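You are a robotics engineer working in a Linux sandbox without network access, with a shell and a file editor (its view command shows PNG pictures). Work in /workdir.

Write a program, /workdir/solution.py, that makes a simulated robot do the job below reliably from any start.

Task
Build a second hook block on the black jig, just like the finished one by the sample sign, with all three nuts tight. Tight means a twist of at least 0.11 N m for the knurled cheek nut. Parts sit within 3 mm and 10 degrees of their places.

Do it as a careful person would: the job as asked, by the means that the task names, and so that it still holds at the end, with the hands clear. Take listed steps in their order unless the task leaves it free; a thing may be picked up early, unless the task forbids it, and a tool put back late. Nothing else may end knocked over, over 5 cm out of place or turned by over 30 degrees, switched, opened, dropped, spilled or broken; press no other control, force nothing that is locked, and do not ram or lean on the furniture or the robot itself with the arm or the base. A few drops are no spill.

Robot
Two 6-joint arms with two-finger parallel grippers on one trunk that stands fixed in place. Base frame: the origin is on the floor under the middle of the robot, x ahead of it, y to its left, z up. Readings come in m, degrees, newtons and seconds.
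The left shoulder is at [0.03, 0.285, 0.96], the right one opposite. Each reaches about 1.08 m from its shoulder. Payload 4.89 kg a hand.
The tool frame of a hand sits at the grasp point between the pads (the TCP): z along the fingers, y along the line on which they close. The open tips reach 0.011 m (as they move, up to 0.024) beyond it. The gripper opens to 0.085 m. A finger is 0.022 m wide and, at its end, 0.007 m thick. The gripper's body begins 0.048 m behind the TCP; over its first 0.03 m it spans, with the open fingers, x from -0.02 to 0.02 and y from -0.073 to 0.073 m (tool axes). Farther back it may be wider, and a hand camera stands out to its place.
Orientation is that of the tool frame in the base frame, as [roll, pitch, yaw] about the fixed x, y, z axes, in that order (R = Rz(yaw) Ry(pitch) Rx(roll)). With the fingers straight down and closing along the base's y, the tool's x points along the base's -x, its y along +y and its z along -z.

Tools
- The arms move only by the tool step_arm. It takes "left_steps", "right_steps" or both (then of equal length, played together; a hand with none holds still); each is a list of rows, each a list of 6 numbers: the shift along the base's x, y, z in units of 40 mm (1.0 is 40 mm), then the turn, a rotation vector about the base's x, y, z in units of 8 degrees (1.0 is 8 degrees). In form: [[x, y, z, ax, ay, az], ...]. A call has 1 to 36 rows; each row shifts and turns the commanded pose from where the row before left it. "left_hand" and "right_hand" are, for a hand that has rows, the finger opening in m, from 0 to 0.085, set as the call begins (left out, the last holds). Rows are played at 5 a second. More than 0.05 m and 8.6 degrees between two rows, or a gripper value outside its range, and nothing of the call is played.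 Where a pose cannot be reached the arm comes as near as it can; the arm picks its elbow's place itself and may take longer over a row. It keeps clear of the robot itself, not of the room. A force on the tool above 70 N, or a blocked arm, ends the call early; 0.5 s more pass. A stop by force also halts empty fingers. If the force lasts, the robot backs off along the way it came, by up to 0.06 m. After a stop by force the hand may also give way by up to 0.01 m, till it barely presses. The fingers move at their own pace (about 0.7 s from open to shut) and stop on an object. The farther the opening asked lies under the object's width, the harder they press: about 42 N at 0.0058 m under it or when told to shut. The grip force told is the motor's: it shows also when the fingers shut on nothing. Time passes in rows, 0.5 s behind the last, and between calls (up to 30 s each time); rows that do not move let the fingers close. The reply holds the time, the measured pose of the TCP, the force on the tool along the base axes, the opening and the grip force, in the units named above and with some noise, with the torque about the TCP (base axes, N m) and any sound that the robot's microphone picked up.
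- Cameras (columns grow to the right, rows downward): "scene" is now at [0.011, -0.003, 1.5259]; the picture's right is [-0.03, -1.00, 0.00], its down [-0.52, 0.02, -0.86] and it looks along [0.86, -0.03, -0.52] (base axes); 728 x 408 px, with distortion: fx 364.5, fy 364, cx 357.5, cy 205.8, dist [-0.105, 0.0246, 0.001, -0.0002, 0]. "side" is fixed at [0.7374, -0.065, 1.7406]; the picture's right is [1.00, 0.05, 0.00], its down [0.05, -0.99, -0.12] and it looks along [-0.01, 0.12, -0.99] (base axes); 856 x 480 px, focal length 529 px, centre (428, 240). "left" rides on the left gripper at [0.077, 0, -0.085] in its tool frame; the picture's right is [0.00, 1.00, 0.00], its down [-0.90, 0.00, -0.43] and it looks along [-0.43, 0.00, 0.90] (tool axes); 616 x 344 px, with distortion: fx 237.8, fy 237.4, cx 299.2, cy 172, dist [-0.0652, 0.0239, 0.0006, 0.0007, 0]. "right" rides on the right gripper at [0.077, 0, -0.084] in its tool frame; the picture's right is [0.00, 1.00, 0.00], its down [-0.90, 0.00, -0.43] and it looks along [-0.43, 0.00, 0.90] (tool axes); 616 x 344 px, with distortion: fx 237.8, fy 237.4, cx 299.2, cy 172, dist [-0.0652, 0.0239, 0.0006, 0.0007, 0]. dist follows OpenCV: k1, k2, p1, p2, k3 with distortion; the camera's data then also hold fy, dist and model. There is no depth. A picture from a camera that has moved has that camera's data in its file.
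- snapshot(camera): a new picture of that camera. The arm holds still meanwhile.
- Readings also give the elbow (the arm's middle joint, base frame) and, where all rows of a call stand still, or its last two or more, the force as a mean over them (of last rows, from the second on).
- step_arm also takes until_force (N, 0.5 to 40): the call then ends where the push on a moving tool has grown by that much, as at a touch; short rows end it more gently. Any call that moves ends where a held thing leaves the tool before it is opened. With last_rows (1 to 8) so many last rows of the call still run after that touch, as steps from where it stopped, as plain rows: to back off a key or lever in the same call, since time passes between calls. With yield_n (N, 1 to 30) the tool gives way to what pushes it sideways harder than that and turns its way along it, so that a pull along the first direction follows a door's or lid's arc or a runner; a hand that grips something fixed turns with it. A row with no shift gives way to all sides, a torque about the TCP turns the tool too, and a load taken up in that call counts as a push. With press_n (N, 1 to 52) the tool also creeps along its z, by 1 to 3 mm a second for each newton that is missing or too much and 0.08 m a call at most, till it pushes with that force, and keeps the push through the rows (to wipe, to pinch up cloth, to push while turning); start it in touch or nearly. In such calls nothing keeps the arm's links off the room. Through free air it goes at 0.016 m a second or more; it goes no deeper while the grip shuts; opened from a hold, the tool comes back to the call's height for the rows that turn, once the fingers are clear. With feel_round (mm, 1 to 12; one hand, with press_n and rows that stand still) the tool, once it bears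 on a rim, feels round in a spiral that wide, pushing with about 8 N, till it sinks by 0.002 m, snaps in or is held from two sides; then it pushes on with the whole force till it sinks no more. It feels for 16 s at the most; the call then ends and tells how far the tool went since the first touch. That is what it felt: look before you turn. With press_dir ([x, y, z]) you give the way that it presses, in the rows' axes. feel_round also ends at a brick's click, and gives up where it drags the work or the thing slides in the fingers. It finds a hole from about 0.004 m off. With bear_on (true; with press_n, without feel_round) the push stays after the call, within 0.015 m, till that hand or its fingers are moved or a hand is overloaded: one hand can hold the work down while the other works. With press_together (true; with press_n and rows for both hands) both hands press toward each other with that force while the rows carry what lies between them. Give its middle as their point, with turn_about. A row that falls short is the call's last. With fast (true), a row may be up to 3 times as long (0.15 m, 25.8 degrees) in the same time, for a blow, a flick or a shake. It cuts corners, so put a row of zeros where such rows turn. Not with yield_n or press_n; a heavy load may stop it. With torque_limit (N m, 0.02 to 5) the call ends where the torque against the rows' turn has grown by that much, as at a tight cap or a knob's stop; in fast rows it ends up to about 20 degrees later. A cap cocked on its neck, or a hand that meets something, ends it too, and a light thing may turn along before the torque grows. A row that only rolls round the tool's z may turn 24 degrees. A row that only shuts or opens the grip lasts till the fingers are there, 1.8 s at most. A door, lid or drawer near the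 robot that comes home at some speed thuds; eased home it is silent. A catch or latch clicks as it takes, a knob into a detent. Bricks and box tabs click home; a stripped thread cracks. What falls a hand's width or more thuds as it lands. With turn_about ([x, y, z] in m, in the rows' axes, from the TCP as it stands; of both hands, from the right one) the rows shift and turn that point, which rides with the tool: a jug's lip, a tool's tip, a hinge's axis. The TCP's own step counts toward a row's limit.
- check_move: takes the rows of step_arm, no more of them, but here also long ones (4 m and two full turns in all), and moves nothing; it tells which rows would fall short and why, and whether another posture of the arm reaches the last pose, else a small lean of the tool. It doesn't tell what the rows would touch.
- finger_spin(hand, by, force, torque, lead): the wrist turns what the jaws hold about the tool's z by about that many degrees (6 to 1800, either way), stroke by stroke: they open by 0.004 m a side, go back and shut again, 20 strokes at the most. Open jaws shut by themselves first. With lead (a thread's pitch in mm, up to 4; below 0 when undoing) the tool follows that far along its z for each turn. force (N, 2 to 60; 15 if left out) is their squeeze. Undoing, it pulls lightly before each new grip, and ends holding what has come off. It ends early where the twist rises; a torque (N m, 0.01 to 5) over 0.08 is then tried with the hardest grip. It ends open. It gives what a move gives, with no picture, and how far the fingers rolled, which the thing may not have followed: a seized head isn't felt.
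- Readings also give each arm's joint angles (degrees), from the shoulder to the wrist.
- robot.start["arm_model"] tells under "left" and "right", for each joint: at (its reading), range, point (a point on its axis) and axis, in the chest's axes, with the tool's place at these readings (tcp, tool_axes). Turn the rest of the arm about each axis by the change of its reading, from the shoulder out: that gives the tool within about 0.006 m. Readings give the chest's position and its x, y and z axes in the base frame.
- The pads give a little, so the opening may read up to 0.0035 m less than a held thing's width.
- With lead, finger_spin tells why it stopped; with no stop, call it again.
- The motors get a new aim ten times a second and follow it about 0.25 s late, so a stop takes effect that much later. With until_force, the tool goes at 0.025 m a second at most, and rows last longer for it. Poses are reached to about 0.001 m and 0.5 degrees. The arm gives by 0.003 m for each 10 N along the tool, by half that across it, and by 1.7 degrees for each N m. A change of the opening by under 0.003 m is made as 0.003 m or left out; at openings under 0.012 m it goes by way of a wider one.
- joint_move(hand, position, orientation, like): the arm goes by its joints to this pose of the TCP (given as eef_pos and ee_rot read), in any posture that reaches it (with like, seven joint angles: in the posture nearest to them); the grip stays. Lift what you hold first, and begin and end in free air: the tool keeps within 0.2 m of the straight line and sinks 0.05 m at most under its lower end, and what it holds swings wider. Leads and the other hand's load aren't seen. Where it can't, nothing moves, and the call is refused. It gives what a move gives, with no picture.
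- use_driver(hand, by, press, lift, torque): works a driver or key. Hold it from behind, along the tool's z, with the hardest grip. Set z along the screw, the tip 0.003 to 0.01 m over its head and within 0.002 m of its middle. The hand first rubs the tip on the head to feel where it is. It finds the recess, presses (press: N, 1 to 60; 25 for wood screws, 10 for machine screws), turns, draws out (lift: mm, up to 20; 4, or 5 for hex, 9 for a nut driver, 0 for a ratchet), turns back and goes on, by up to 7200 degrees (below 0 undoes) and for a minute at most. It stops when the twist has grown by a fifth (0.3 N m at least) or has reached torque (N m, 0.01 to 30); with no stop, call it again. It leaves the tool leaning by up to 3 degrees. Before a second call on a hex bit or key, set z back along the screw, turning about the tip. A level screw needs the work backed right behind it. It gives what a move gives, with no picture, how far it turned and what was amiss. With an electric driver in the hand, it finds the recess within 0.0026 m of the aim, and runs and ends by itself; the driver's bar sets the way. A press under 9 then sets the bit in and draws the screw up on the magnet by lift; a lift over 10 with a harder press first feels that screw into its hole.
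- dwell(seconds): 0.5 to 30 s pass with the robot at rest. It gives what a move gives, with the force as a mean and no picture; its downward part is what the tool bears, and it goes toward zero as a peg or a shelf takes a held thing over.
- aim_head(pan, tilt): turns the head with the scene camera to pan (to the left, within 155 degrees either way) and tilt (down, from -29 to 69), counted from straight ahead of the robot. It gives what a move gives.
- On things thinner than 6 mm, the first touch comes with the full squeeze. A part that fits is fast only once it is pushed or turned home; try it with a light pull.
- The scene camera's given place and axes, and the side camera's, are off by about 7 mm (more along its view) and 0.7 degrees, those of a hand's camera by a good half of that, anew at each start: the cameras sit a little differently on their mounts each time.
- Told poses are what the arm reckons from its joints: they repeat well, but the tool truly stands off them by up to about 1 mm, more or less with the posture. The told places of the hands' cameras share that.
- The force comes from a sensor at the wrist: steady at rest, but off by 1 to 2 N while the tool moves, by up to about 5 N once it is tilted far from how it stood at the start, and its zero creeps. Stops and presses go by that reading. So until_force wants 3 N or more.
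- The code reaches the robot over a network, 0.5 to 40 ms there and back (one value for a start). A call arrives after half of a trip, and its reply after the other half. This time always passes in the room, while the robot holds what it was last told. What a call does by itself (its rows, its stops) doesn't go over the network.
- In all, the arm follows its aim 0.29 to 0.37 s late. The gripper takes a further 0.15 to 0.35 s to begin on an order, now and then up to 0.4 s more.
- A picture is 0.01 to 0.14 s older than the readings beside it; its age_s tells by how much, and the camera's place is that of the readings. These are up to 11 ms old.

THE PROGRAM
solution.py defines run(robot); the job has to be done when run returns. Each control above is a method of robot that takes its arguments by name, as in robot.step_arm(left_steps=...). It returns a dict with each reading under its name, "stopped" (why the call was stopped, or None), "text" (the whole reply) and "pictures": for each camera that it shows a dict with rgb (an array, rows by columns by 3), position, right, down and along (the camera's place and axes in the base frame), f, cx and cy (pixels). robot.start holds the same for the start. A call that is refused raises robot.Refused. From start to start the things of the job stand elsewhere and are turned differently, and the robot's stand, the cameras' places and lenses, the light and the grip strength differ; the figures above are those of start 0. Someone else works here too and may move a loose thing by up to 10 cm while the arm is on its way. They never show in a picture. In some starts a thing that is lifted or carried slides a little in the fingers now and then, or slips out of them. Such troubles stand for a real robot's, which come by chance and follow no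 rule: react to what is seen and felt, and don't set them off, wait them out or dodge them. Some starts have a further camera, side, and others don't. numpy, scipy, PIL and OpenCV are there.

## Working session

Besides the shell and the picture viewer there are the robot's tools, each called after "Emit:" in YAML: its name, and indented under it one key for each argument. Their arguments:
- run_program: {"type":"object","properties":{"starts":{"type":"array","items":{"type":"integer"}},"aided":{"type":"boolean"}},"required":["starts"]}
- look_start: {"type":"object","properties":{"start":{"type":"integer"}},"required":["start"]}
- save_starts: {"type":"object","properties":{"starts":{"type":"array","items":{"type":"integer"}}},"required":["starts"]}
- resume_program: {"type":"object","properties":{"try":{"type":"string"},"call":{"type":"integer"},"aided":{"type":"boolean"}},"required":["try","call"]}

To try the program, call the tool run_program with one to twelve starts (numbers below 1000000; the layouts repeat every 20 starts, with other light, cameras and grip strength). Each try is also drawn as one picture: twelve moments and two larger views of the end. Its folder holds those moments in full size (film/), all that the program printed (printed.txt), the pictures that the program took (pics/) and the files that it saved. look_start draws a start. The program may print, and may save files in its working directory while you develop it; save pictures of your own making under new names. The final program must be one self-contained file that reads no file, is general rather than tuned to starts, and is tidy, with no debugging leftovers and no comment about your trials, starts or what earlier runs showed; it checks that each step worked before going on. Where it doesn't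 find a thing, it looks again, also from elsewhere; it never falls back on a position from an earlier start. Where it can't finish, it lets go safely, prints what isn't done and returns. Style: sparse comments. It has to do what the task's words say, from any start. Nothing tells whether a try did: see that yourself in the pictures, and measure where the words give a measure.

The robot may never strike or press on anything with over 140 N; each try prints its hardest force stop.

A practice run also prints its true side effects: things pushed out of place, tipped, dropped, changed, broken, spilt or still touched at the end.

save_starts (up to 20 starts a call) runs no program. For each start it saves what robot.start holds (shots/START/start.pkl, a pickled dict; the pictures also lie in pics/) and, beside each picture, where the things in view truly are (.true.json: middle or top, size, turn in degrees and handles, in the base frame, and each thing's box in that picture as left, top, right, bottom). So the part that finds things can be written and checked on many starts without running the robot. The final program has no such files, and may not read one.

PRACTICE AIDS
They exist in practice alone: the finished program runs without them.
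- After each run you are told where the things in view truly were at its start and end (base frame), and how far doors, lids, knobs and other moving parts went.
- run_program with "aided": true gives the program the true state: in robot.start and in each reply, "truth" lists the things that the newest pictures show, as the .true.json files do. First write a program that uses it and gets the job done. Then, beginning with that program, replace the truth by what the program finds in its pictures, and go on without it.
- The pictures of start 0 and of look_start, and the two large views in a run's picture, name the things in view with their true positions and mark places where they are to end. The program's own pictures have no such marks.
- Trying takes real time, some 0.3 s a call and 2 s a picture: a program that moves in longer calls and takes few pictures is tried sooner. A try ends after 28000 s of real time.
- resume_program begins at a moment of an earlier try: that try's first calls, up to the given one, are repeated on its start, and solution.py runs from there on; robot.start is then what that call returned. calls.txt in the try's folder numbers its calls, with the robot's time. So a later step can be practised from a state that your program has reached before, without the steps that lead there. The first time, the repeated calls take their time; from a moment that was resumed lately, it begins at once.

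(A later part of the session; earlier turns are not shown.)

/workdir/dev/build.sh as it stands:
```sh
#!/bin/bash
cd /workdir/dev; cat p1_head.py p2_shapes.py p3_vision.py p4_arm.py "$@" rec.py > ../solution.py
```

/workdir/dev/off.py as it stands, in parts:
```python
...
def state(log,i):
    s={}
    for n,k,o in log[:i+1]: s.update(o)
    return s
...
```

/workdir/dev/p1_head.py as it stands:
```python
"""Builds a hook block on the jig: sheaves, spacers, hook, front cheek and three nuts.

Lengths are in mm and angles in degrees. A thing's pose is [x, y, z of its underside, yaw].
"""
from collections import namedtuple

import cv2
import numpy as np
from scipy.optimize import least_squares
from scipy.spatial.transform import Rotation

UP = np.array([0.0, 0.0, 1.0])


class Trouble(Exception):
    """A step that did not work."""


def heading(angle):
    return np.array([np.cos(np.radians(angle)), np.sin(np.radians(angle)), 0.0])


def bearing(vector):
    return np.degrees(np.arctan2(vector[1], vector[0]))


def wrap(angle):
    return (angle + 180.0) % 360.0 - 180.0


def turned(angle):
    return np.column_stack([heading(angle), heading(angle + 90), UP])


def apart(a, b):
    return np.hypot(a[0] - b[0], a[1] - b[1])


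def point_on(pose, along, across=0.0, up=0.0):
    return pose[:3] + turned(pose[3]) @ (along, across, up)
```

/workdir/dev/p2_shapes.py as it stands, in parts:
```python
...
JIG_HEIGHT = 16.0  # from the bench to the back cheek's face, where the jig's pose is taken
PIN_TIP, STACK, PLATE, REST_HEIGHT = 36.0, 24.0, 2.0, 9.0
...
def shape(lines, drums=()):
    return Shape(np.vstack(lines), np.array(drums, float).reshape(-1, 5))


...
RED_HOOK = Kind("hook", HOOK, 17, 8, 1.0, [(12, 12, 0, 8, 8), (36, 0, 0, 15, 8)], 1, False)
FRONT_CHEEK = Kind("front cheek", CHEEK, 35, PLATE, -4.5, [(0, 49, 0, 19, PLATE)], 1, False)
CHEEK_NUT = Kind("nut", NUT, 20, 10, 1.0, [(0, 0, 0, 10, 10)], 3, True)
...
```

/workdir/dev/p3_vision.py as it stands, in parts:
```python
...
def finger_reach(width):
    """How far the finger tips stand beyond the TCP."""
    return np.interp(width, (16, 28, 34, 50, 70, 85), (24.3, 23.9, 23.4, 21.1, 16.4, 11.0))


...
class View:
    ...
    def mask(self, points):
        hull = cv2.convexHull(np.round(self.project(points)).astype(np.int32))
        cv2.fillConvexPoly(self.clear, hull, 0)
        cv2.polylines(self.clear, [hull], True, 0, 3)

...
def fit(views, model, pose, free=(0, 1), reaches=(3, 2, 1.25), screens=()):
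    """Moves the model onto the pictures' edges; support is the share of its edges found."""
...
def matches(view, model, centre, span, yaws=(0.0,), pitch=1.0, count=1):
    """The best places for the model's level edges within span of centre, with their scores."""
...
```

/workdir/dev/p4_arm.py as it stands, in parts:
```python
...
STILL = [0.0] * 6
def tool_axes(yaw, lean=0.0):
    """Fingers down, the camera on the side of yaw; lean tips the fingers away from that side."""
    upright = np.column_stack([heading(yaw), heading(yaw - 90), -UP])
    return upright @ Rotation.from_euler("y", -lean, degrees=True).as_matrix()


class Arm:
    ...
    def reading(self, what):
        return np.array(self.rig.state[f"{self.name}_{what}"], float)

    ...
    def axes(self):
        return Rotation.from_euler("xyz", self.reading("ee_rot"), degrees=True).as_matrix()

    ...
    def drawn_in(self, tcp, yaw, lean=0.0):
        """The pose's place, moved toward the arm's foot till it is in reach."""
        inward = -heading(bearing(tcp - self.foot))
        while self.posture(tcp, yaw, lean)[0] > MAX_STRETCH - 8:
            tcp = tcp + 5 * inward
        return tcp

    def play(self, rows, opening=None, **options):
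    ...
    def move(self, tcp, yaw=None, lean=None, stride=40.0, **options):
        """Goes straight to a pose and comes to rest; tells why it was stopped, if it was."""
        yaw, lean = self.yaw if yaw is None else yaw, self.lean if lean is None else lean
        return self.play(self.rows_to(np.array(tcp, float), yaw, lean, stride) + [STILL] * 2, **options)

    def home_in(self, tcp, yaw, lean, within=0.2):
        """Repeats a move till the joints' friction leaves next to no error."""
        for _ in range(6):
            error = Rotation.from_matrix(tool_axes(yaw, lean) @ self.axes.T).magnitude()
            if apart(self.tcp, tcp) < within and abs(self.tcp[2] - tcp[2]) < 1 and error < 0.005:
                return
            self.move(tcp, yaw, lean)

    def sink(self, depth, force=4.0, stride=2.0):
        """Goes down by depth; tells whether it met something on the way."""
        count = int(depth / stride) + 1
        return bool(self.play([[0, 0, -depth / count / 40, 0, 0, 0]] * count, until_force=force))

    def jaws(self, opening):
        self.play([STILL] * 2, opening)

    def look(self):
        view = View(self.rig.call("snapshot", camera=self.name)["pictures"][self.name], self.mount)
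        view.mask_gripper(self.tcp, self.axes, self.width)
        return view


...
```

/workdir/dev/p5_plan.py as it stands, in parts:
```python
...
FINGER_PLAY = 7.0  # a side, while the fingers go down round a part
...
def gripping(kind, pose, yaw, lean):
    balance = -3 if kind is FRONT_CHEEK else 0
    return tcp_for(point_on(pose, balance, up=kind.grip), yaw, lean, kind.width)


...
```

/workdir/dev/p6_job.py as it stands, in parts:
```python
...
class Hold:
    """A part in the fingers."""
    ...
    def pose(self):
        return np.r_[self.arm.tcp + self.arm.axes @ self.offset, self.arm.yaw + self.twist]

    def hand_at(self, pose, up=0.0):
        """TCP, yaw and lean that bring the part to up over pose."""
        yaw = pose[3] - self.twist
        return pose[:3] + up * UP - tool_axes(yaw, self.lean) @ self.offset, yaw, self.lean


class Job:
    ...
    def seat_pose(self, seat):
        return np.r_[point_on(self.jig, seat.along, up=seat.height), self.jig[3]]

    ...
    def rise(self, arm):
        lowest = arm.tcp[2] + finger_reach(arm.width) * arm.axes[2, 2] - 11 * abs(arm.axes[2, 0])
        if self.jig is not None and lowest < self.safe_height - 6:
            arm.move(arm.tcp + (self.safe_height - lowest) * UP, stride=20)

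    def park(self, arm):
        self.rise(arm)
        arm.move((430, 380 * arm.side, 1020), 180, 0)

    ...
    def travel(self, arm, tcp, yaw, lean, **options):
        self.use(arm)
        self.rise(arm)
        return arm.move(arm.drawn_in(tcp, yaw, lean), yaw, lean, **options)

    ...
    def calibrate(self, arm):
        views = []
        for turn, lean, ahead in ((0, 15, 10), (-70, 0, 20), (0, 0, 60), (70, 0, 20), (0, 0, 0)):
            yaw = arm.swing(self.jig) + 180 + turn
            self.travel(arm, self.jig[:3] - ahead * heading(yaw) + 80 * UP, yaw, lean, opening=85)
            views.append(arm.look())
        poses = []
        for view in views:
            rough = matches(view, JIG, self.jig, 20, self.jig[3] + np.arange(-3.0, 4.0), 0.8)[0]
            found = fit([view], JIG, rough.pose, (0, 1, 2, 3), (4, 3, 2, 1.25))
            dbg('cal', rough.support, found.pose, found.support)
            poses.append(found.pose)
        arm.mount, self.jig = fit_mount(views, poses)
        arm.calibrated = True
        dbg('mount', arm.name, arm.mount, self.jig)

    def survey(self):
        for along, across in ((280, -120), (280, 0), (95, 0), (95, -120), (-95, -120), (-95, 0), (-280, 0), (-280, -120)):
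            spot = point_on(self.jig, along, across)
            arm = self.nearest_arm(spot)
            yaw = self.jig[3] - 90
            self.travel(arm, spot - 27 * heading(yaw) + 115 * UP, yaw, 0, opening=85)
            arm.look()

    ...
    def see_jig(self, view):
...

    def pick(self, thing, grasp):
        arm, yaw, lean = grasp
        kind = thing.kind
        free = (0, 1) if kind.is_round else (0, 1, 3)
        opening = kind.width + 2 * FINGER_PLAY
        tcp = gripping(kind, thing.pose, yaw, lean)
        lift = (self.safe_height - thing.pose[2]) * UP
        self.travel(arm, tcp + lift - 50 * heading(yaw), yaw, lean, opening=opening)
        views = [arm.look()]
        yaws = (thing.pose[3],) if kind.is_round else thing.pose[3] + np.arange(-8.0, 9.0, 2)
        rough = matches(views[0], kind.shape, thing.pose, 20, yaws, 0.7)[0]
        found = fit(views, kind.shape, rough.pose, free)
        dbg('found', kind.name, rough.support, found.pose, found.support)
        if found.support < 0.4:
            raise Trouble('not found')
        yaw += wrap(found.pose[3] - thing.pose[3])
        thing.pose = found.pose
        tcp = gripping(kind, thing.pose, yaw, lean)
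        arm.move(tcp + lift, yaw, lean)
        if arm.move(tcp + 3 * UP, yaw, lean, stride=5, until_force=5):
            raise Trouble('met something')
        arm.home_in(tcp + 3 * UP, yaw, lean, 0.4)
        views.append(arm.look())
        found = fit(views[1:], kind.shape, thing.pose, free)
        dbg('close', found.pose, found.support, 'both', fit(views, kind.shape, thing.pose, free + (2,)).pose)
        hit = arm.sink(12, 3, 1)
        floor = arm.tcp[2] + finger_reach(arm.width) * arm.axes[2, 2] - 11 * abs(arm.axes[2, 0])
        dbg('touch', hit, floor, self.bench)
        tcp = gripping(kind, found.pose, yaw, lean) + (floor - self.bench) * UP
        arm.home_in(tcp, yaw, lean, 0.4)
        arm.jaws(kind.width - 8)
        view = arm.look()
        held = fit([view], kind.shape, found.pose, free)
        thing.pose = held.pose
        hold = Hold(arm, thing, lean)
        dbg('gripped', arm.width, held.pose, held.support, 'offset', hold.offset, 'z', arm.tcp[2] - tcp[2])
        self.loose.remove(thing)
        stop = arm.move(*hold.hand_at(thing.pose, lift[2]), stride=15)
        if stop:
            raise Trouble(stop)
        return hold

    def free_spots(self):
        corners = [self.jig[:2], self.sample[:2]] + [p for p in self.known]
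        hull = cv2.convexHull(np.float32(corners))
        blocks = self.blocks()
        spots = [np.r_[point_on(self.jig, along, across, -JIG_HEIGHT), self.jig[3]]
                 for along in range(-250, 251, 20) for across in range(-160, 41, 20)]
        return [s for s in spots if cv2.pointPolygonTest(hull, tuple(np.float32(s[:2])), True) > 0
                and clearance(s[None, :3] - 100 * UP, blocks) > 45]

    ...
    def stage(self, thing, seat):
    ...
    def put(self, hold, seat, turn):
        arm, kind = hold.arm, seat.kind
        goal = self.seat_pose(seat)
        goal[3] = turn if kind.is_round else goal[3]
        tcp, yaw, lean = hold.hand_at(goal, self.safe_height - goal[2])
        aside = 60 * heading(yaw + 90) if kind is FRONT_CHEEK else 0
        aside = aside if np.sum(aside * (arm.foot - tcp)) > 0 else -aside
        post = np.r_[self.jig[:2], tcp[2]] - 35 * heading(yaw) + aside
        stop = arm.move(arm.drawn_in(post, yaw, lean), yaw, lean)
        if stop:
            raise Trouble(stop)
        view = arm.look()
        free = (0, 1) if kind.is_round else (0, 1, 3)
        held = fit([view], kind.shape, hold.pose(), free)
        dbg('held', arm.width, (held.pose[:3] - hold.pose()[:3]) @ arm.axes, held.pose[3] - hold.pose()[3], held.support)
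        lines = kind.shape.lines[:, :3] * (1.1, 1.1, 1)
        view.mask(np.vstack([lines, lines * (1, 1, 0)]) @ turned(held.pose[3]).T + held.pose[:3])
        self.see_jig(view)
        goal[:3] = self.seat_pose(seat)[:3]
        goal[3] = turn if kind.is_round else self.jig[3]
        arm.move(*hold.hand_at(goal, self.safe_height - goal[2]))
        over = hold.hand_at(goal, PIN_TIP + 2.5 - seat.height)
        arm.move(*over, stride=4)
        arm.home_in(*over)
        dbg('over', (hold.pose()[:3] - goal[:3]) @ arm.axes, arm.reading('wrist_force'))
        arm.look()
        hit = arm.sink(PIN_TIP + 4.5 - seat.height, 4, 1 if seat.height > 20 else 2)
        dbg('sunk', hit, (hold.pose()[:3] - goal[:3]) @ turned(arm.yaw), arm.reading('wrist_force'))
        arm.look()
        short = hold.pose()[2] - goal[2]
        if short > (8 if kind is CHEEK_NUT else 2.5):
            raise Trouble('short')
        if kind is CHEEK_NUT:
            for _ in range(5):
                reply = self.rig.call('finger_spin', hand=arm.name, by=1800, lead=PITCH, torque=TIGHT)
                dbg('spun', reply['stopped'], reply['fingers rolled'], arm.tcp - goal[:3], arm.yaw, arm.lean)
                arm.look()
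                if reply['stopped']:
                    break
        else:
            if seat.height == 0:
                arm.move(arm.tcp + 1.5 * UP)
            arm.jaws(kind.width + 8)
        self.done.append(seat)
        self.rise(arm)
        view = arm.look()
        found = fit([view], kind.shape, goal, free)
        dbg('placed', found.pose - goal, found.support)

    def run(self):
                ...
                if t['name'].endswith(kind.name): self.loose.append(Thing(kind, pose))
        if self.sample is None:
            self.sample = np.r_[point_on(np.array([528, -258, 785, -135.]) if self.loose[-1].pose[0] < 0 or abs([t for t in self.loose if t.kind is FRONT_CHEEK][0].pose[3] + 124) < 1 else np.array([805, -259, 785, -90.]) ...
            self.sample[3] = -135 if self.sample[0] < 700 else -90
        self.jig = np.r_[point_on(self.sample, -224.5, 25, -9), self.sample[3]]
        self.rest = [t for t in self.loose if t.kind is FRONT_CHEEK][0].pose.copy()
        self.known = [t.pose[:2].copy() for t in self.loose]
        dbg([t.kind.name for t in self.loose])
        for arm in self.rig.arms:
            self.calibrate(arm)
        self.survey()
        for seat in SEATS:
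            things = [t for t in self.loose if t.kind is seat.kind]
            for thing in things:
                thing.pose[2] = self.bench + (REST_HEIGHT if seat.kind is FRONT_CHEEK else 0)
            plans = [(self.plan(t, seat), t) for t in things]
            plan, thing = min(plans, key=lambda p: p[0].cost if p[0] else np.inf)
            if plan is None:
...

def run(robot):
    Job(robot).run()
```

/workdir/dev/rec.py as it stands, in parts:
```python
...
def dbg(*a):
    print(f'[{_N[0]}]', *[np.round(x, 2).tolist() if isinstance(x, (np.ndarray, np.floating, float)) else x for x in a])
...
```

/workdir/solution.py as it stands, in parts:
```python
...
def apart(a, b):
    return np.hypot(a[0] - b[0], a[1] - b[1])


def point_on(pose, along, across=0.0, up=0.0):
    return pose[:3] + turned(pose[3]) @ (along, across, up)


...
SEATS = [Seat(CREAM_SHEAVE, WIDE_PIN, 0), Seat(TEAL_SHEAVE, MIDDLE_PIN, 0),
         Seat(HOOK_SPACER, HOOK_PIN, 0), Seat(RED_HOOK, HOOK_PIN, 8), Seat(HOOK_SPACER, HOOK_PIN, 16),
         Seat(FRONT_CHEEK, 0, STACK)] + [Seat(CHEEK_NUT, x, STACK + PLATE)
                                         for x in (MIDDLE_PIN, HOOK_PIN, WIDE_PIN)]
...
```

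```bash
cd /workdir; python3 - <<'E'
import re
p=open('dev/p4_arm.py').read()
old=p[p.index("    def home_in("):p.index("    def sink(")]
new='''    def home_in(self, tcp, yaw, lean):
        """Ends a move with the whole steps of 1 mm and half a degree that the arm can make."""
        for _ in range(3):
            turn = Rotation.from_matrix(tool_axes(yaw, lean) @ self.axes.T).as_rotvec(degrees=True)
            error = np.r_[tcp - self.tcp, 2 * turn]
            steps = np.round(error) * (abs(error) > (0.6, 0.6, 1.0, 0.7, 0.7, 0.7))
            if not steps.any():
                return
            self.play([steps / (40, 40, 40, 16, 16, 16), STILL, STILL])

'''
p=p.replace(old,new); open('dev/p4_arm.py','w').write(p)

p=open('dev/p6_job.py').read()
old=p[p.index("    def pick("):p.index("    def free_spots(")]
new='''    def pick(self, thing, grasp):
        arm, yaw, lean = grasp
        kind = thing.kind
        free = (0, 1) if kind.is_round else (0, 1, 3)
        opening = kind.width + 2 * FINGER_PLAY
        for attempt in range(4):
            thing.pose[2] = arm.bench + (REST_HEIGHT if kind is FRONT_CHEEK else 0)
            tcp = gripping(kind, thing.pose, yaw, lean)
            lift = (self.safe_height - thing.pose[2]) * UP
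            self.travel(arm, tcp + lift - 70 * heading(yaw), yaw, lean, opening=opening)
            views = [arm.look()]
            yaws = (thing.pose[3],) if kind.is_round else thing.pose[3] + np.arange(-8.0, 9.0, 2)
            rough = matches(views[0], kind.shape, thing.pose, 20, yaws, 0.7)[0]
            found = fit(views, kind.shape, rough.pose, free)
            dbg('found', kind.name, rough.support, found.pose, found.support, 'eye', (views[0].eye - found.pose[:3]) @ arm.axes)
            if found.support > 0.45 and rough.support > 0.45:
                break
            raise Trouble('not found')
        yaw += wrap(found.pose[3] - thing.pose[3])
        thing.pose = found.pose
        tcp = gripping(kind, thing.pose, yaw, lean)
        arm.move(tcp + lift, yaw, lean)
        if arm.move(tcp + 4 * UP, yaw, lean, stride=5, until_force=5):
            raise Trouble('met something')
        arm.home_in(tcp + 4 * UP, yaw, lean)
        views.append(arm.look())
        close = fit(views[1:], kind.shape, thing.pose, free)
        dbg('close', (close.pose - thing.pose)[:3] @ arm.axes, close.support, 'both', (fit(views, kind.shape, thing.pose, free + (2,)).pose - thing.pose)[:3] @ arm.axes)
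        hit = arm.sink(12, 3, 1)
        floor = arm.tcp[2] + finger_reach(arm.width) * arm.axes[2, 2] - 11 * abs(arm.axes[2, 0])
        dbg('touch', hit, floor, arm.bench)
        tcp = tcp + (floor - arm.bench) * UP
        arm.move(np.r_[arm.tcp[:2], tcp[2]])
        arm.jaws(kind.width - 8)
        view = arm.look()
        held = fit([view], kind.shape, thing.pose, free)
        across = arm.axes[:, 1]
        dbg('gripped', arm.width, 'top', (thing.pose[:3] - arm.tcp) @ arm.axes, 'held', (held.pose[:3] - arm.tcp) @ arm.axes, held.pose[3] - thing.pose[3], held.support, 'z', arm.tcp[2] - tcp[2])
        if kind.is_round:
            thing.pose[:3] += across * (across @ (0.5 * held.pose[:3] + 0.5 * arm.tcp - thing.pose[:3]))
        elif kind is RED_HOOK:
            thing.pose[:3] += across * (across @ (0.5 * held.pose[:3] + 0.5 * arm.tcp - thing.pose[:3]))
            thing.pose[3] = held.pose[3]
        else:
            thing.pose = held.pose
        hold = Hold(arm, thing, lean)
        self.loose.remove(thing)
        stop = arm.move(*hold.hand_at(thing.pose, lift[2]), stride=15)
        if stop:
            raise Trouble(stop)
        return hold

'''
p=p.replace(old,new)
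old=p[p.index("        aside = 60 * heading"):p.index("        if kind is CHEEK_NUT:\n            for _")]
new='''        aside = 60 * heading(yaw + 90) if kind is FRONT_CHEEK else 0
        aside = aside if np.sum(aside * (arm.foot - tcp)) > 0 else -aside
        post = np.r_[(goal[:2] + self.jig[:2]) / 2, tcp[2]] - 55 * heading(yaw) + aside
        stop = arm.move(arm.drawn_in(post, yaw, lean), yaw, lean)
        if stop:
            raise Trouble(stop)
        view = arm.look()
        free = (0, 1) if kind.is_round else (0, 1, 3)
        held = fit([view], kind.shape, hold.pose(), free)
        dbg('held', arm.width, (held.pose[:3] - arm.tcp) @ arm.axes, held.pose[3] - hold.pose()[3], held.support)
        lines = kind.shape.lines[:, :3] * (1.1, 1.1, 1)
        view.mask(np.vstack([lines, lines * (1, 1, 0)]) @ turned(held.pose[3]).T + held.pose[:3])
        self.jig[2] = arm.bench + JIG_HEIGHT
        self.see_jig(view)
        goal[:3] = self.seat_pose(seat)[:3]
        goal[3] = turn if kind.is_round else self.jig[3]
        stop = arm.move(*hold.hand_at(goal, self.safe_height - goal[2]))
        if stop:
            raise Trouble(stop)
        height = PIN_TIP + 0.5 - seat.height
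        arm.move(*hold.hand_at(goal, height + 2), stride=4)
        for along, across in ((0, 0), (1.1, 0), (-1.1, 0), (0, 1.1), (0, -1.1), (2.1, 0), (-2.1, 0), (1.1, 1.1), (-1.1, -1.1), (1.1, -1.1), (-1.1, 1.1)):
            aim = goal + np.r_[turned(arm.yaw) @ (along, -across, 0), 0]
            arm.home_in(*hold.hand_at(aim, height + 2))
            dbg('over', along, across, (hold.pose()[:3] - goal[:3]) @ arm.axes, wrap(hold.pose()[3] - goal[3]), arm.reading('wrist_force'))
            if not along and not across: arm.look()
            hit = arm.sink(height + 4, 4, 1 if height < 15 else 2)
            height = hold.pose()[2] - goal[2]
            dbg('sunk', hit, (hold.pose()[:3] - goal[:3]) @ arm.axes, arm.reading('wrist_force'))
            arm.look()
            if height < (8 if kind is CHEEK_NUT else 2.5):
                break
            arm.move(arm.tcp + 2 * UP)
        else:
            raise Trouble('short')
'''
p=p.replace(old,new)
p=p.replace("        arm.calibrated = True\n","        arm.bench = self.jig[2] - JIG_HEIGHT\n")
open('dev/p6_job.py','w').write(p)
E
dev/build.sh p5_plan.py p6_job.py
```

```text
(no output)
```

Emit:
run_program:
  starts: [2]
  aided: true

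```text
start 2: the program ran to its end; ended at 830 s after 251 calls; force stops 0; side effects: none; picture: runs/010_start2/film.png
truly, at the start (base frame, m): small cream sheave middle [0.864, 0.046, 0.772], turned -130.0 degrees; large teal sheave middle [0.93, 0.079, 0.772], turned -91.0 degrees; hook spacer middle [0.95, 0.184, 0.764], turned 36.0 degrees; red hook middle [0.873, 0.143, 0.764], turned -19.0 degrees; hook spacer middle [0.94, 0.24, 0.764], turned -100.0 degrees; front cheek middle [0.743, 0.078, 0.77], turned -114.0 degrees; knurled cheek nut middle [0.646, -0.015, 0.765], turned 73.0 degrees; knurled cheek nut middle [0.676, -0.151, 0.765], turned -152.0 degrees; knurled cheek nut middle [0.55, -0.063, 0.765], turned -163.0 degrees; finished hook block middle [0.563, -0.222, 0.779], turned -135.0 degrees; cheek rest middle [0.741, 0.075, 0.764], turned -114.0 degrees; sample sign middle [0.615, -0.269, 0.773], turned -135.0 degrees; kitchen scale tare button middle [0.597, -0.371, 0.779], slid to -0.0 (shut 0.0, open 0.002); broken mainspring middle [0.709, -0.254, 0.764], turned -135.0 degrees; pinned back cheek middle [0.752, -0.068, 0.793], turned -135.0 degrees; iron assembly jig middle [0.752, -0.068, 0.769], turned -135.0 degrees
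truly, at the end (base frame, m): small cream sheave middle [0.786, -0.034, 0.788], turned -115.0 degrees; large teal sheave middle [0.754, -0.067, 0.788], turned -59.0 degrees; hook spacer middle [0.716, -0.105, 0.796], turned 82.0 degrees; red hook middle [0.702, -0.121, 0.788], turned -133.0 degrees; hook spacer middle [0.716, -0.106, 0.78], turned -100.0 degrees; front cheek middle [0.753, -0.068, 0.801], turned -135.0 degrees; knurled cheek nut middle [0.716, -0.105, 0.807], turned 45.0 degrees; knurled cheek nut middle [0.786, -0.034, 0.808], turned -178.0 degrees; knurled cheek nut middle [0.754, -0.067, 0.808], turned -163.0 degrees; kitchen scale tare button middle [0.597, -0.371, 0.779], slid to -0.0 (shut 0.0, open 0.002); finished hook block middle [0.563, -0.222, 0.779], turned -135.0 degrees; sample sign middle [0.615, -0.269, 0.773], turned -135.0 degrees; kitchen scale middle [0.697, -0.392, 0.769], turned -135.0 degrees; broken mainspring middle [0.709, -0.254, 0.764], turned -135.0 degrees
truly, parts that move: kitchen scale tare button slides from 0 (shut) to 2 (open) mm: -0 at the start, -0 to -0 on the way, -0 at the end; zero button slides from 0 (shut) to 3 (open) mm: -0 at the start, -0 to -0 on the way, -0 at the end; tachometer spindle turns from 0 (shut) to 360 (open) degrees: -0 at the start, -0 to -0 on the way, -0 at the end; tachometer pointer turns from 0 (shut) to 270 (open) degrees: 0 at the start, 0 to 0 on the way, 0 at the end
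65 left (np.float64(150.0), 0) 0.0
[172] found nut 0.8399999737739563 [549.87, -63.16, 759.99, -163.0] 0.78 eye [7.24, -1.44, -173.73]
[175] close [-0.61, -0.2, -0.0] 0.69 both [0.15, -0.15, -1.0]
[176] touch True 759.58 759.99
[179] gripped 20.0 top [0.16, 0.19, 25.01] held [-0.72, -0.53, 25.0] 0.0 0.77 z 0.25
[182] held 20.0 [-0.28, -0.67, 25.01] 0.0 0.75
[182] jig 0.7699999809265137 [751.81, -68.73, 775.99, -134.79] 0.61 z [751.72, -68.74, 777.0, -134.95]
[184] over 0 0 [-0.37, 0.04, -12.6] 0.0 [-0.5, -0.4, 0.3]
[186] sunk True [-0.6, 0.13, -5.3] [0.3, -0.2, 1.1]
[188] spun None 1050.0 [0.68, 0.81, 28.01] -0.2 0.4
[190] spun None 900.0 [0.58, 1.11, 28.21] -0.4 0.7
[192] spun the twist at the wrist rose to the torque asked for 202.0 [0.58, 0.61, 28.11] 134.2 0.1
[195] placed [0.36, -0.5, 0.0, 0.0] 0.86
[195] === plan nut 10.58 left (np.float64(150.0), 0) 0.0
[197] found nut 0.6499999761581421 [646.33, -15.39, 759.99, 73.0] 0.52 eye [7.59, -0.71, -172.05]
[200] close [-0.79, 0.06, 0.0] 0.8 both [0.09, 0.05, -1.16]
[201] touch True 759.7 759.99
[204] gripped 19.6 top [0.01, -0.12, 25.01] held [-0.6, -0.77, 25.01] 0.0 0.79 z 0.13
[207] held 19.6 [-0.55, -0.44, 25.01] 0.0 0.8
[207] jig 0.75 [751.63, -68.38, 775.99, -134.03] 0.57 z [751.6, -68.45, 776.78, -134.06]
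[211] over 0 0 [0.39, -0.05, -12.5] -0.0 [-0.5, -0.4, -0.2]
[213] sunk True [0.28, 0.15, -4.4] [0.3, -0.6, 0.7]
[215] spun None 1050.0 [0.42, -0.03, 26.91] -0.61 0.4
[217] spun None 900.0 [0.22, -0.23, 25.01] -1.2 0.1
[219] spun the twist at the wrist rose to the torque asked for 201.0 [0.12, 0.17, 24.91] 118.9 -0.7
[222] placed [-0.56, 1.0, 0.0, 0.0] 0.69
[222] === plan nut 18.14 right (np.float64(240.0), 0) -30.0
[225] found nut 0.9399999976158142 [675.6, -149.79, 761.79, -152.0] 0.98 eye [9.42, -5.98, -173.73]
[230] close [-0.48, -0.25, 0.0] 0.68 both [0.03, -0.11, -0.74]
[231] touch True 760.06 761.79
[234] gripped 19.6 top [0.19, 0.35, 23.51] held [-0.16, -0.05, 23.51] 0.0 0.83 z 0.08
[237] held 19.6 [-0.07, 0.7, 23.51] 0.0 0.82
[237] jig 0.5600000023841858 [751.3, -66.54, 777.79, -135.04] 0.86 z [751.21, -66.66, 778.42, -135.02]
[239] over 0 0 [-0.09, -0.46, -12.8] 0.0 [-0.1, -0.3, -0.1]
[241] sunk True [-0.3, -0.69, -5.6] [-0.2, -0.6, 1.8]
[243] spun None 1060.0 [0.53, -0.08, 27.41] 50.1 -0.4
[245] spun None 900.0 [0.33, -0.68, 25.71] 49.9 0.5
[247] spun the twist at the wrist rose to the torque asked for 201.0 [0.73, -1.18, 25.71] 181.1 -0.3
[250] placed [1.64, -0.82, 0.0, 0.0] 0.57
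cpu 6.2
```

```bash
cd /workdir; head -110 runs/010_start2/printed.txt
```

```text
[0] ['cream sheave', 'teal sheave', 'spacer', 'hook', 'spacer', 'front cheek', 'nut', 'nut', 'nut']
[11] cal 0.7599999904632568 [754.45, -66.58, 776.02, -134.77] 0.75
[11] cal 0.8100000023841858 [754.3, -69.63, 776.03, -134.74] 0.86
[11] cal 0.7900000214576721 [754.22, -66.58, 775.64, -134.76] 0.81
[11] cal 0.8299999833106995 [751.82, -65.37, 775.55, -134.78] 0.83
[11] cal 0.75 [754.7, -66.42, 775.9, -134.85] 0.77
[11] mount left [-1.13, -0.45, -0.69, 0.21, -0.38, 0.12] [752.27, -67.97, 775.99, -135.0]
[22] cal 0.7300000190734863 [752.49, -61.93, 773.68, -135.22] 0.8
[22] cal 0.7400000095367432 [756.26, -65.18, 773.56, -135.11] 0.85
[22] cal 0.6499999761581421 [751.42, -62.0, 773.43, -135.19] 0.88
[22] cal 0.8299999833106995 [747.02, -65.85, 773.9, -135.27] 0.86
[22] cal 0.75 [751.54, -62.26, 773.29, -135.16] 0.84
[22] mount right [-5.04, 0.02, -4.35, -0.26, 0.1, -0.23] [751.79, -67.15, 777.79, -134.95]
[39] === plan cream sheave 5.31 left (np.float64(165.0), 0) 15.0
[41] found cream sheave 0.699999988079071 [863.89, 46.33, 759.99, -130.0] 0.77 eye [66.94, 7.92, -174.81]
[44] close [-0.94, -0.35, -0.0] 0.64 both [0.71, -0.19, -1.83]
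[45] touch True 759.74 759.99
[48] gripped 29.6 top [0.22, -0.18, 25.51] held [-0.64, -0.69, 25.51] 0.0 0.61 z -0.47
[51] held 29.6 [-0.14, -0.58, 25.51] 0.0 0.66
[51] jig 0.6600000262260437 [752.34, -67.99, 775.99, -135.02] 0.77 z [752.34, -67.99, 776.03, -135.03]
[53] over 0 0 [-0.59, 0.01, -38.8] -0.2 [0.5, -0.2, 0.1]
[55] sunk True [0.41, 0.18, -0.2] [0.3, 0.2, 0.2]
[60] placed [0.5, 0.06, 0.0, 0.0] 0.66
[60] === plan teal sheave 14.48 left (np.float64(165.0), 8) 30.0
[62] found teal sheave 0.8899999856948853 [929.61, 79.15, 759.99, -91.0] 0.85 eye [65.72, 6.16, -170.04]
[65] close [-0.84, 0.02, 0.12] 0.72 both [0.37, -0.03, -1.05]
[66] touch False 759.92 759.99
[69] gripped 49.6 top [1.64, 0.08, 22.5] held [0.58, -0.46, 22.65] 0.0 0.7 z -2.34
[72] held 49.6 [0.93, -0.59, 22.6] 0.0 0.65
[72] jig 0.5199999809265137 [752.28, -68.19, 775.99, -135.06] 0.76 z [752.23, -68.21, 776.34, -135.07]
[75] over 0 0 [-5.64, -0.44, -37.88] 0.01 [-0.3, 0.2, -0.2]
[77] sunk False [-0.44, -0.15, -0.04] [0.7, -0.1, 2.9]
[82] placed [0.8, 0.03, 0.0, 0.0] 0.67
[82] === plan spacer 12.46 left (np.float64(180.0), 0) 0.0
[84] found spacer 0.9800000190734863 [940.45, 239.41, 759.99, -100.0] 0.97 eye [76.06, 12.76, -171.62]
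[88] close [-0.52, 0.14, 0.0] 0.7 both [0.57, 0.13, -1.29]
[89] touch True 759.58 759.99
[92] gripped 15.6 top [-0.01, 0.03, 24.51] held [-0.54, -0.26, 24.51] 0.0 0.69 z -0.38
[95] held 15.6 [-0.39, -0.55, 24.51] 0.0 0.66
[95] jig 0.5799999833106995 [752.6, -67.89, 775.99, -135.0] 0.73 z [752.58, -67.94, 774.82, -134.92]
[98] over 0 0 [0.22, -0.16, -38.8] -0.0 [0.6, 0.3, 0.1]
[100] sunk True [0.42, -0.63, -1.5] [-0.4, -0.3, 0.4]
[105] placed [0.35, -0.71, 0.0, 0.0] 0.46
[105] === plan hook 4.72 left (np.float64(181.0), 0) -116.0
[107] found hook 0.8100000023841858 [852.81, 149.84, 759.99, -20.08] 0.64 eye [12.39, 0.01, -172.62]
[111] close [-0.63, -0.34, -0.0] 0.64 both [0.08, -0.24, -0.98]
[112] touch True 759.77 759.99
[115] gripped 18.0 top [-0.37, -0.23, 24.51] held [-1.12, -0.62, 24.51] 1.67 0.68 z -0.53
[118] held 18.0 [-1.54, -0.25, 24.51] 0.58 0.74
[118] jig 0.4000000059604645 [751.94, -68.32, 775.99, -134.99] 0.71 z [751.88, -68.34, 775.79, -134.94]
[120] over 0 0 [0.41, 0.22, -31.09] -0.22 [0.4, 0.0, 0.1]
[122] sunk False [-0.0, 0.23, 0.11] [-0.3, 0.4, 1.8]
[126] placed [-0.29, -0.88, 0.0, -2.68] 0.48
[126] === plan spacer 13.61 left (np.float64(180.0), 8) 45.0
[128] found spacer 0.8999999761581421 [949.35, 183.79, 759.99, 36.0] 0.93 eye [51.16, 12.34, -169.61]
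[133] close [-0.56, -0.15, 0.08] 0.86 both [0.22, -0.05, -0.92]
[134] touch True 759.67 759.99
[137] gripped 15.6 top [1.67, -0.13, 25.53] held [0.94, -0.38, 25.63] 0.0 0.91 z -0.76
[140] held 15.6 [1.27, -0.48, 25.58] 0.0 0.45
[140] jig 0.47999998927116394 [752.54, -68.54, 775.99, -135.17] 0.69 z [752.59, -68.5, 775.32, -135.19]
[142] over 0 0 [-3.18, 0.19, -22.67] 0.04 [0.2, -0.2, -0.3]
[144] sunk True [-0.07, -0.27, -0.18] [-0.1, -0.4, 1.2]
[148] placed [0.29, 0.26, 0.0, 0.0] 0.55
[148] === plan front cheek 5.06 right (np.float64(-114.0), 0) -21.17
[151] found front cheek 0.7099999785423279 [742.02, 79.35, 770.79, -113.81] 0.92 eye [16.02, -0.64, -159.32]
[154] close [-0.1, 0.06, 0.0] 0.8 both [0.17, -0.03, -0.86]
[155] touch False 760.57 761.79
[158] gripped 35.2 top [2.87, 0.3, 17.53] held [2.62, 0.32, 17.53] 0.34 0.73 z -0.02
[161] held 35.2 [3.16, 0.58, 17.53] -0.1 0.78
[161] jig 0.38999998569488525 [751.98, -67.63, 777.79, -134.83] 0.65 z [752.14, -67.71, 777.2, -134.85]
[163] over 0 0 [0.24, -0.08, -14.88] -0.14 [-0.6, -0.2, -0.4]
[165] sunk True [0.17, -0.18, -0.48] [-0.1, 0.0, 0.9]
[169] placed [-0.26, -0.12, 0.0, -0.41] 0.83
[169] === plan nut 10.65 left (np.float64(150.0), 0) 0.0
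[172] found nut 0.8399999737739563 [549.87, -63.16, 759.99, -163.0] 0.78 eye [7.24, -1.44, -173.73]
[175] close [-0.61, -0.2, -0.0] 0.69 both [0.15, -0.15, -1.0]
[176] touch True 759.58 759.99
[179] gripped 20.0 top [0.16, 0.19, 25.01] held [-0.72, -0.53, 25.0] 0.0 0.77 z 0.25
[182] held 20.0 [-0.28, -0.67, 25.01] 0.0 0.75
[182] jig 0.7699999809265137 [751.81, -68.73, 775.99, -134.79] 0.61 z [751.72, -68.74, 777.0, -134.95]
[184] over 0 0 [-0.37, 0.04, -12.6] 0.0 [-0.5, -0.4, 0.3]
[186] sunk True [-0.6, 0.13, -5.3] [0.3, -0.2, 1.1]
[188] spun None 1050.0 [0.68, 0.81, 28.01] -0.2 0.4
[190] spun None 900.0 [0.58, 1.11, 28.21] -0.4 0.7
[192] spun the twist at the wrist rose to the torque asked for 202.0 [0.58, 0.61, 28.11] 134.2 0.1
[195] placed [0.36, -0.5, 0.0, 0.0] 0.86
[195] === plan nut 10.58 left (np.float64(150.0), 0) 0.0
[197] found nut 0.6499999761581421 [646.33, -15.39, 759.99, 73.0] 0.52 eye [7.59, -0.71, -172.05]
[200] close [-0.79, 0.06, 0.0] 0.8 both [0.09, 0.05, -1.16]
[201] touch True 759.7 759.99
[204] gripped 19.6 top [0.01, -0.12, 25.01] held [-0.6, -0.77, 25.01] 0.0 0.79 z 0.13
[207] held 19.6 [-0.55, -0.44, 25.01] 0.0 0.8
[207] jig 0.75 [751.63, -68.38, 775.99, -134.03] 0.57 z [751.6, -68.45, 776.78, -134.06]
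[211] over 0 0 [0.39, -0.05, -12.5] -0.0 [-0.5, -0.4, -0.2]
[213] sunk True [0.28, 0.15, -4.4] [0.3, -0.6, 0.7]
[215] spun None 1050.0 [0.42, -0.03, 26.91] -0.61 0.4
[217] spun None 900.0 [0.22, -0.23, 25.01] -1.2 0.1
[219] spun the twist at the wrist rose to the torque asked for 201.0 [0.12, 0.17, 24.91] 118.9 -0.7
[222] placed [-0.56, 1.0, 0.0, 0.0] 0.69
[222] === plan nut 18.14 right (np.float64(240.0), 0) -30.0
[225] found nut 0.9399999976158142 [675.6, -149.79, 761.79, -152.0] 0.98 eye [9.42, -5.98, -173.73]
[230] close [-0.48, -0.25, 0.0] 0.68 both [0.03, -0.11, -0.74]
[231] touch True 760.06 761.79
[234] gripped 19.6 top [0.19, 0.35, 23.51] held [-0.16, -0.05, 23.51] 0.0 0.83 z 0.08
[237] held 19.6 [-0.07, 0.7, 23.51] 0.0 0.82
[237] jig 0.5600000023841858 [751.3, -66.54, 777.79, -135.04] 0.86 z [751.21, -66.66, 778.42, -135.02]
[239] over 0 0 [-0.09, -0.46, -12.8] 0.0 [-0.1, -0.3, -0.1]
[241] sunk True [-0.3, -0.69, -5.6] [-0.2, -0.6, 1.8]
[243] spun None 1060.0 [0.53, -0.08, 27.41] 50.1 -0.4
[245] spun None 900.0 [0.33, -0.68, 25.71] 49.9 0.5
```

View /workdir/runs/010_start2/film.png

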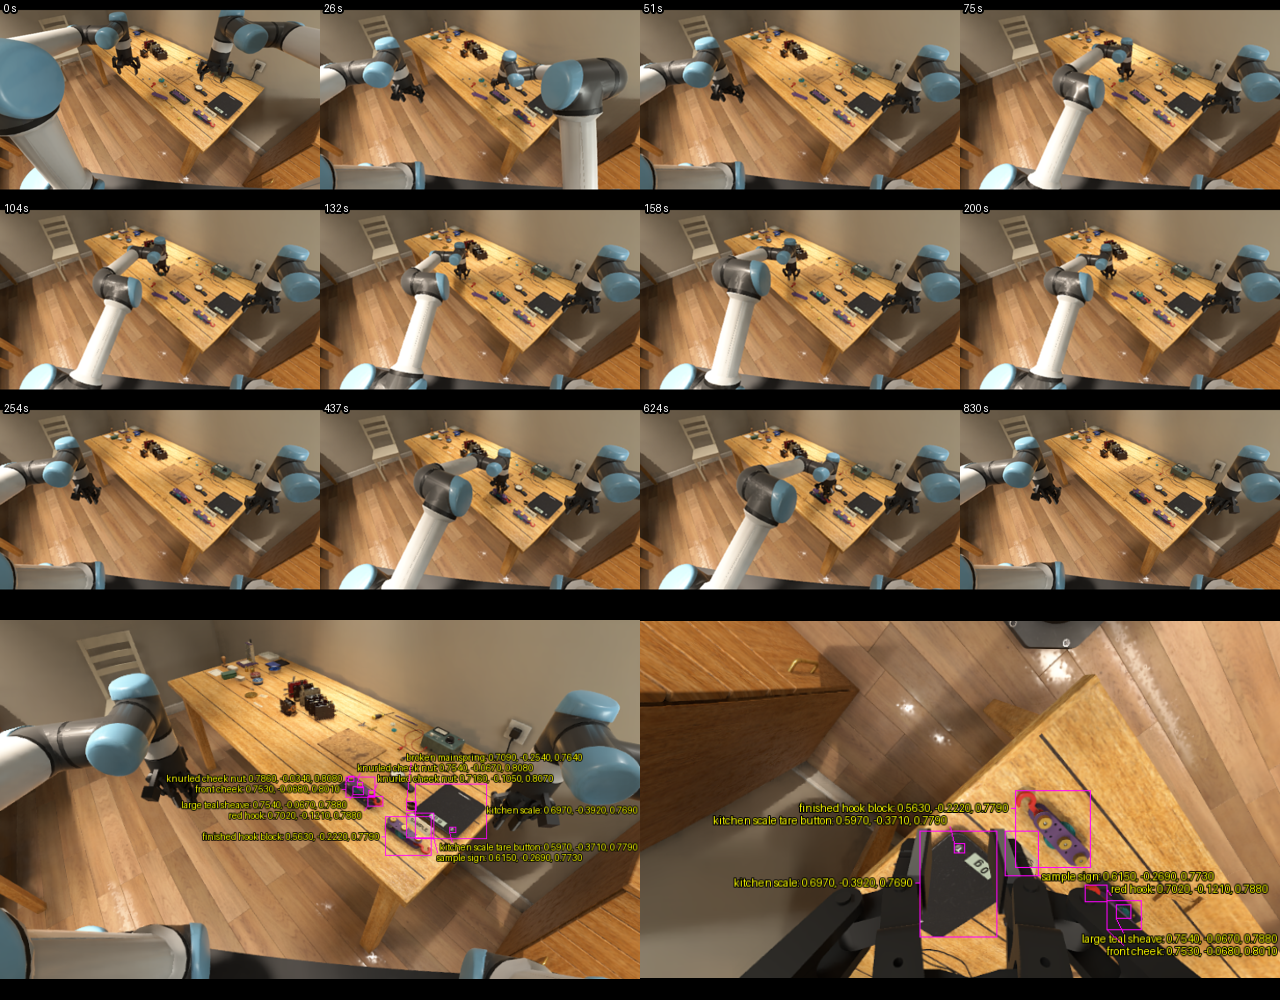

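```bash
cd /workdir; python3 - <<'E'
p=open('dev/p6_job.py').read()
p=p.replace("        hit = arm.sink(12, 3, 1)\n        floor","        hit = arm.sink(15, 3, 1)\n        floor")
p=p.replace("        if kind is CHEEK_NUT:\n            for _ in range(5):","        if False:\n            for _ in range(5):")
p=p.replace("""        hit = arm.sink(15, 3, 1)""","""        if close.support < 0.3:
            raise Trouble('gone')
        hit = arm.sink(15, 3, 1)""")
p=p.replace("""        hold = Hold(arm, thing, lean)
        self.loose""","""        if abs(arm.width - kind.width) > 3:
            raise Trouble('bad grip')
        hold = Hold(arm, thing, lean)
        self.loose""")
p=p.replace("""        lines = kind.shape.lines[:, :3] * (1.1""","""        if abs(arm.width - kind.width) > 3:
            raise Trouble('lost')
        lines = kind.shape.lines[:, :3] * (1.1""")
old=p[p.index("        for arm in self.rig.arms:\n            self.calibrate(arm)"):p.index("def run(robot)")]
new='''        self.travel(self.rig.left, np.array([700., 0, 1020]), 180, 0)
        self.rig.left.look()
        for arm in self.rig.arms:
            self.calibrate(arm)
        self.survey()
        for seat in SEATS:
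          for attempt in range(4):
            things = [t for t in self.loose if t.kind is seat.kind]
            for thing in things:
                thing.pose[2] = self.bench + (REST_HEIGHT if seat.kind is FRONT_CHEEK else 0)
            plans = [(self.plan(t, seat), t) for t in things]
            plan, thing = min(plans, key=lambda p: p[0].cost if p[0] else np.inf)
            try:
                if plan is None:
                    self.stage(thing, seat)
                    plan = self.plan(thing, seat)
                dbg('=== plan', seat.kind.name, plan.cost, plan.grasp.arm.name, plan.grasp[1:], plan.turn)
                hold = self.pick(thing, plan.grasp)
                self.put(hold, seat, plan.goal[3])
                break
            except Trouble as e:
                arm = self.active
                dbg('!!! TROUBLE', e, arm.tcp, arm.width, arm.reading('grip_force'), self.rig.state['text'][-200:])
                arm.look()
                self.rise(arm)
                if abs(arm.width - seat.kind.width) < 3 and thing not in self.loose and 'left' not in str(e):
                    dbg('still holding'); return
                arm.jaws(85)
                yaw = arm.yaw
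                self.travel(arm, np.r_[arm.tcp[:2], 900] - 30 * heading(yaw), yaw, 0)
                arm.look()
                seen = [t for t in self.rig.state['truth'] if t['name'].endswith(seat.kind.name)]
                dbg([(t['name'], t['centre'], t['size'], t['yaw']) for t in seen])
                if thing not in self.loose: self.loose.append(thing)
                others = [o.pose for o in self.loose if o is not thing and o.kind is seat.kind] + [self.seat_pose(s) for s in self.done if s.kind is seat.kind]
                seen = [t for t in seen if all(apart(1000 * np.array(t['centre']), o) > 8 for o in others)]
                if not seen: return
                t = seen[0]
                thing.pose = np.r_[np.array(t['centre'][:2]) * 1000, t['foot_top_z'][0] * 1000, t['yaw']]
                if seat.kind is RED_HOOK: thing.pose[:3] = point_on(thing.pose, -22)
          else:
            return
        self.park(self.active)


'''
p=p.replace(old,new)
open('dev/p6_job.py','w').write(p)
E
dev/build.sh p5_plan.py p6_job.py; python3 -c "import ast;ast.parse(open('solution.py').read())"
```

```text
(no output)
```

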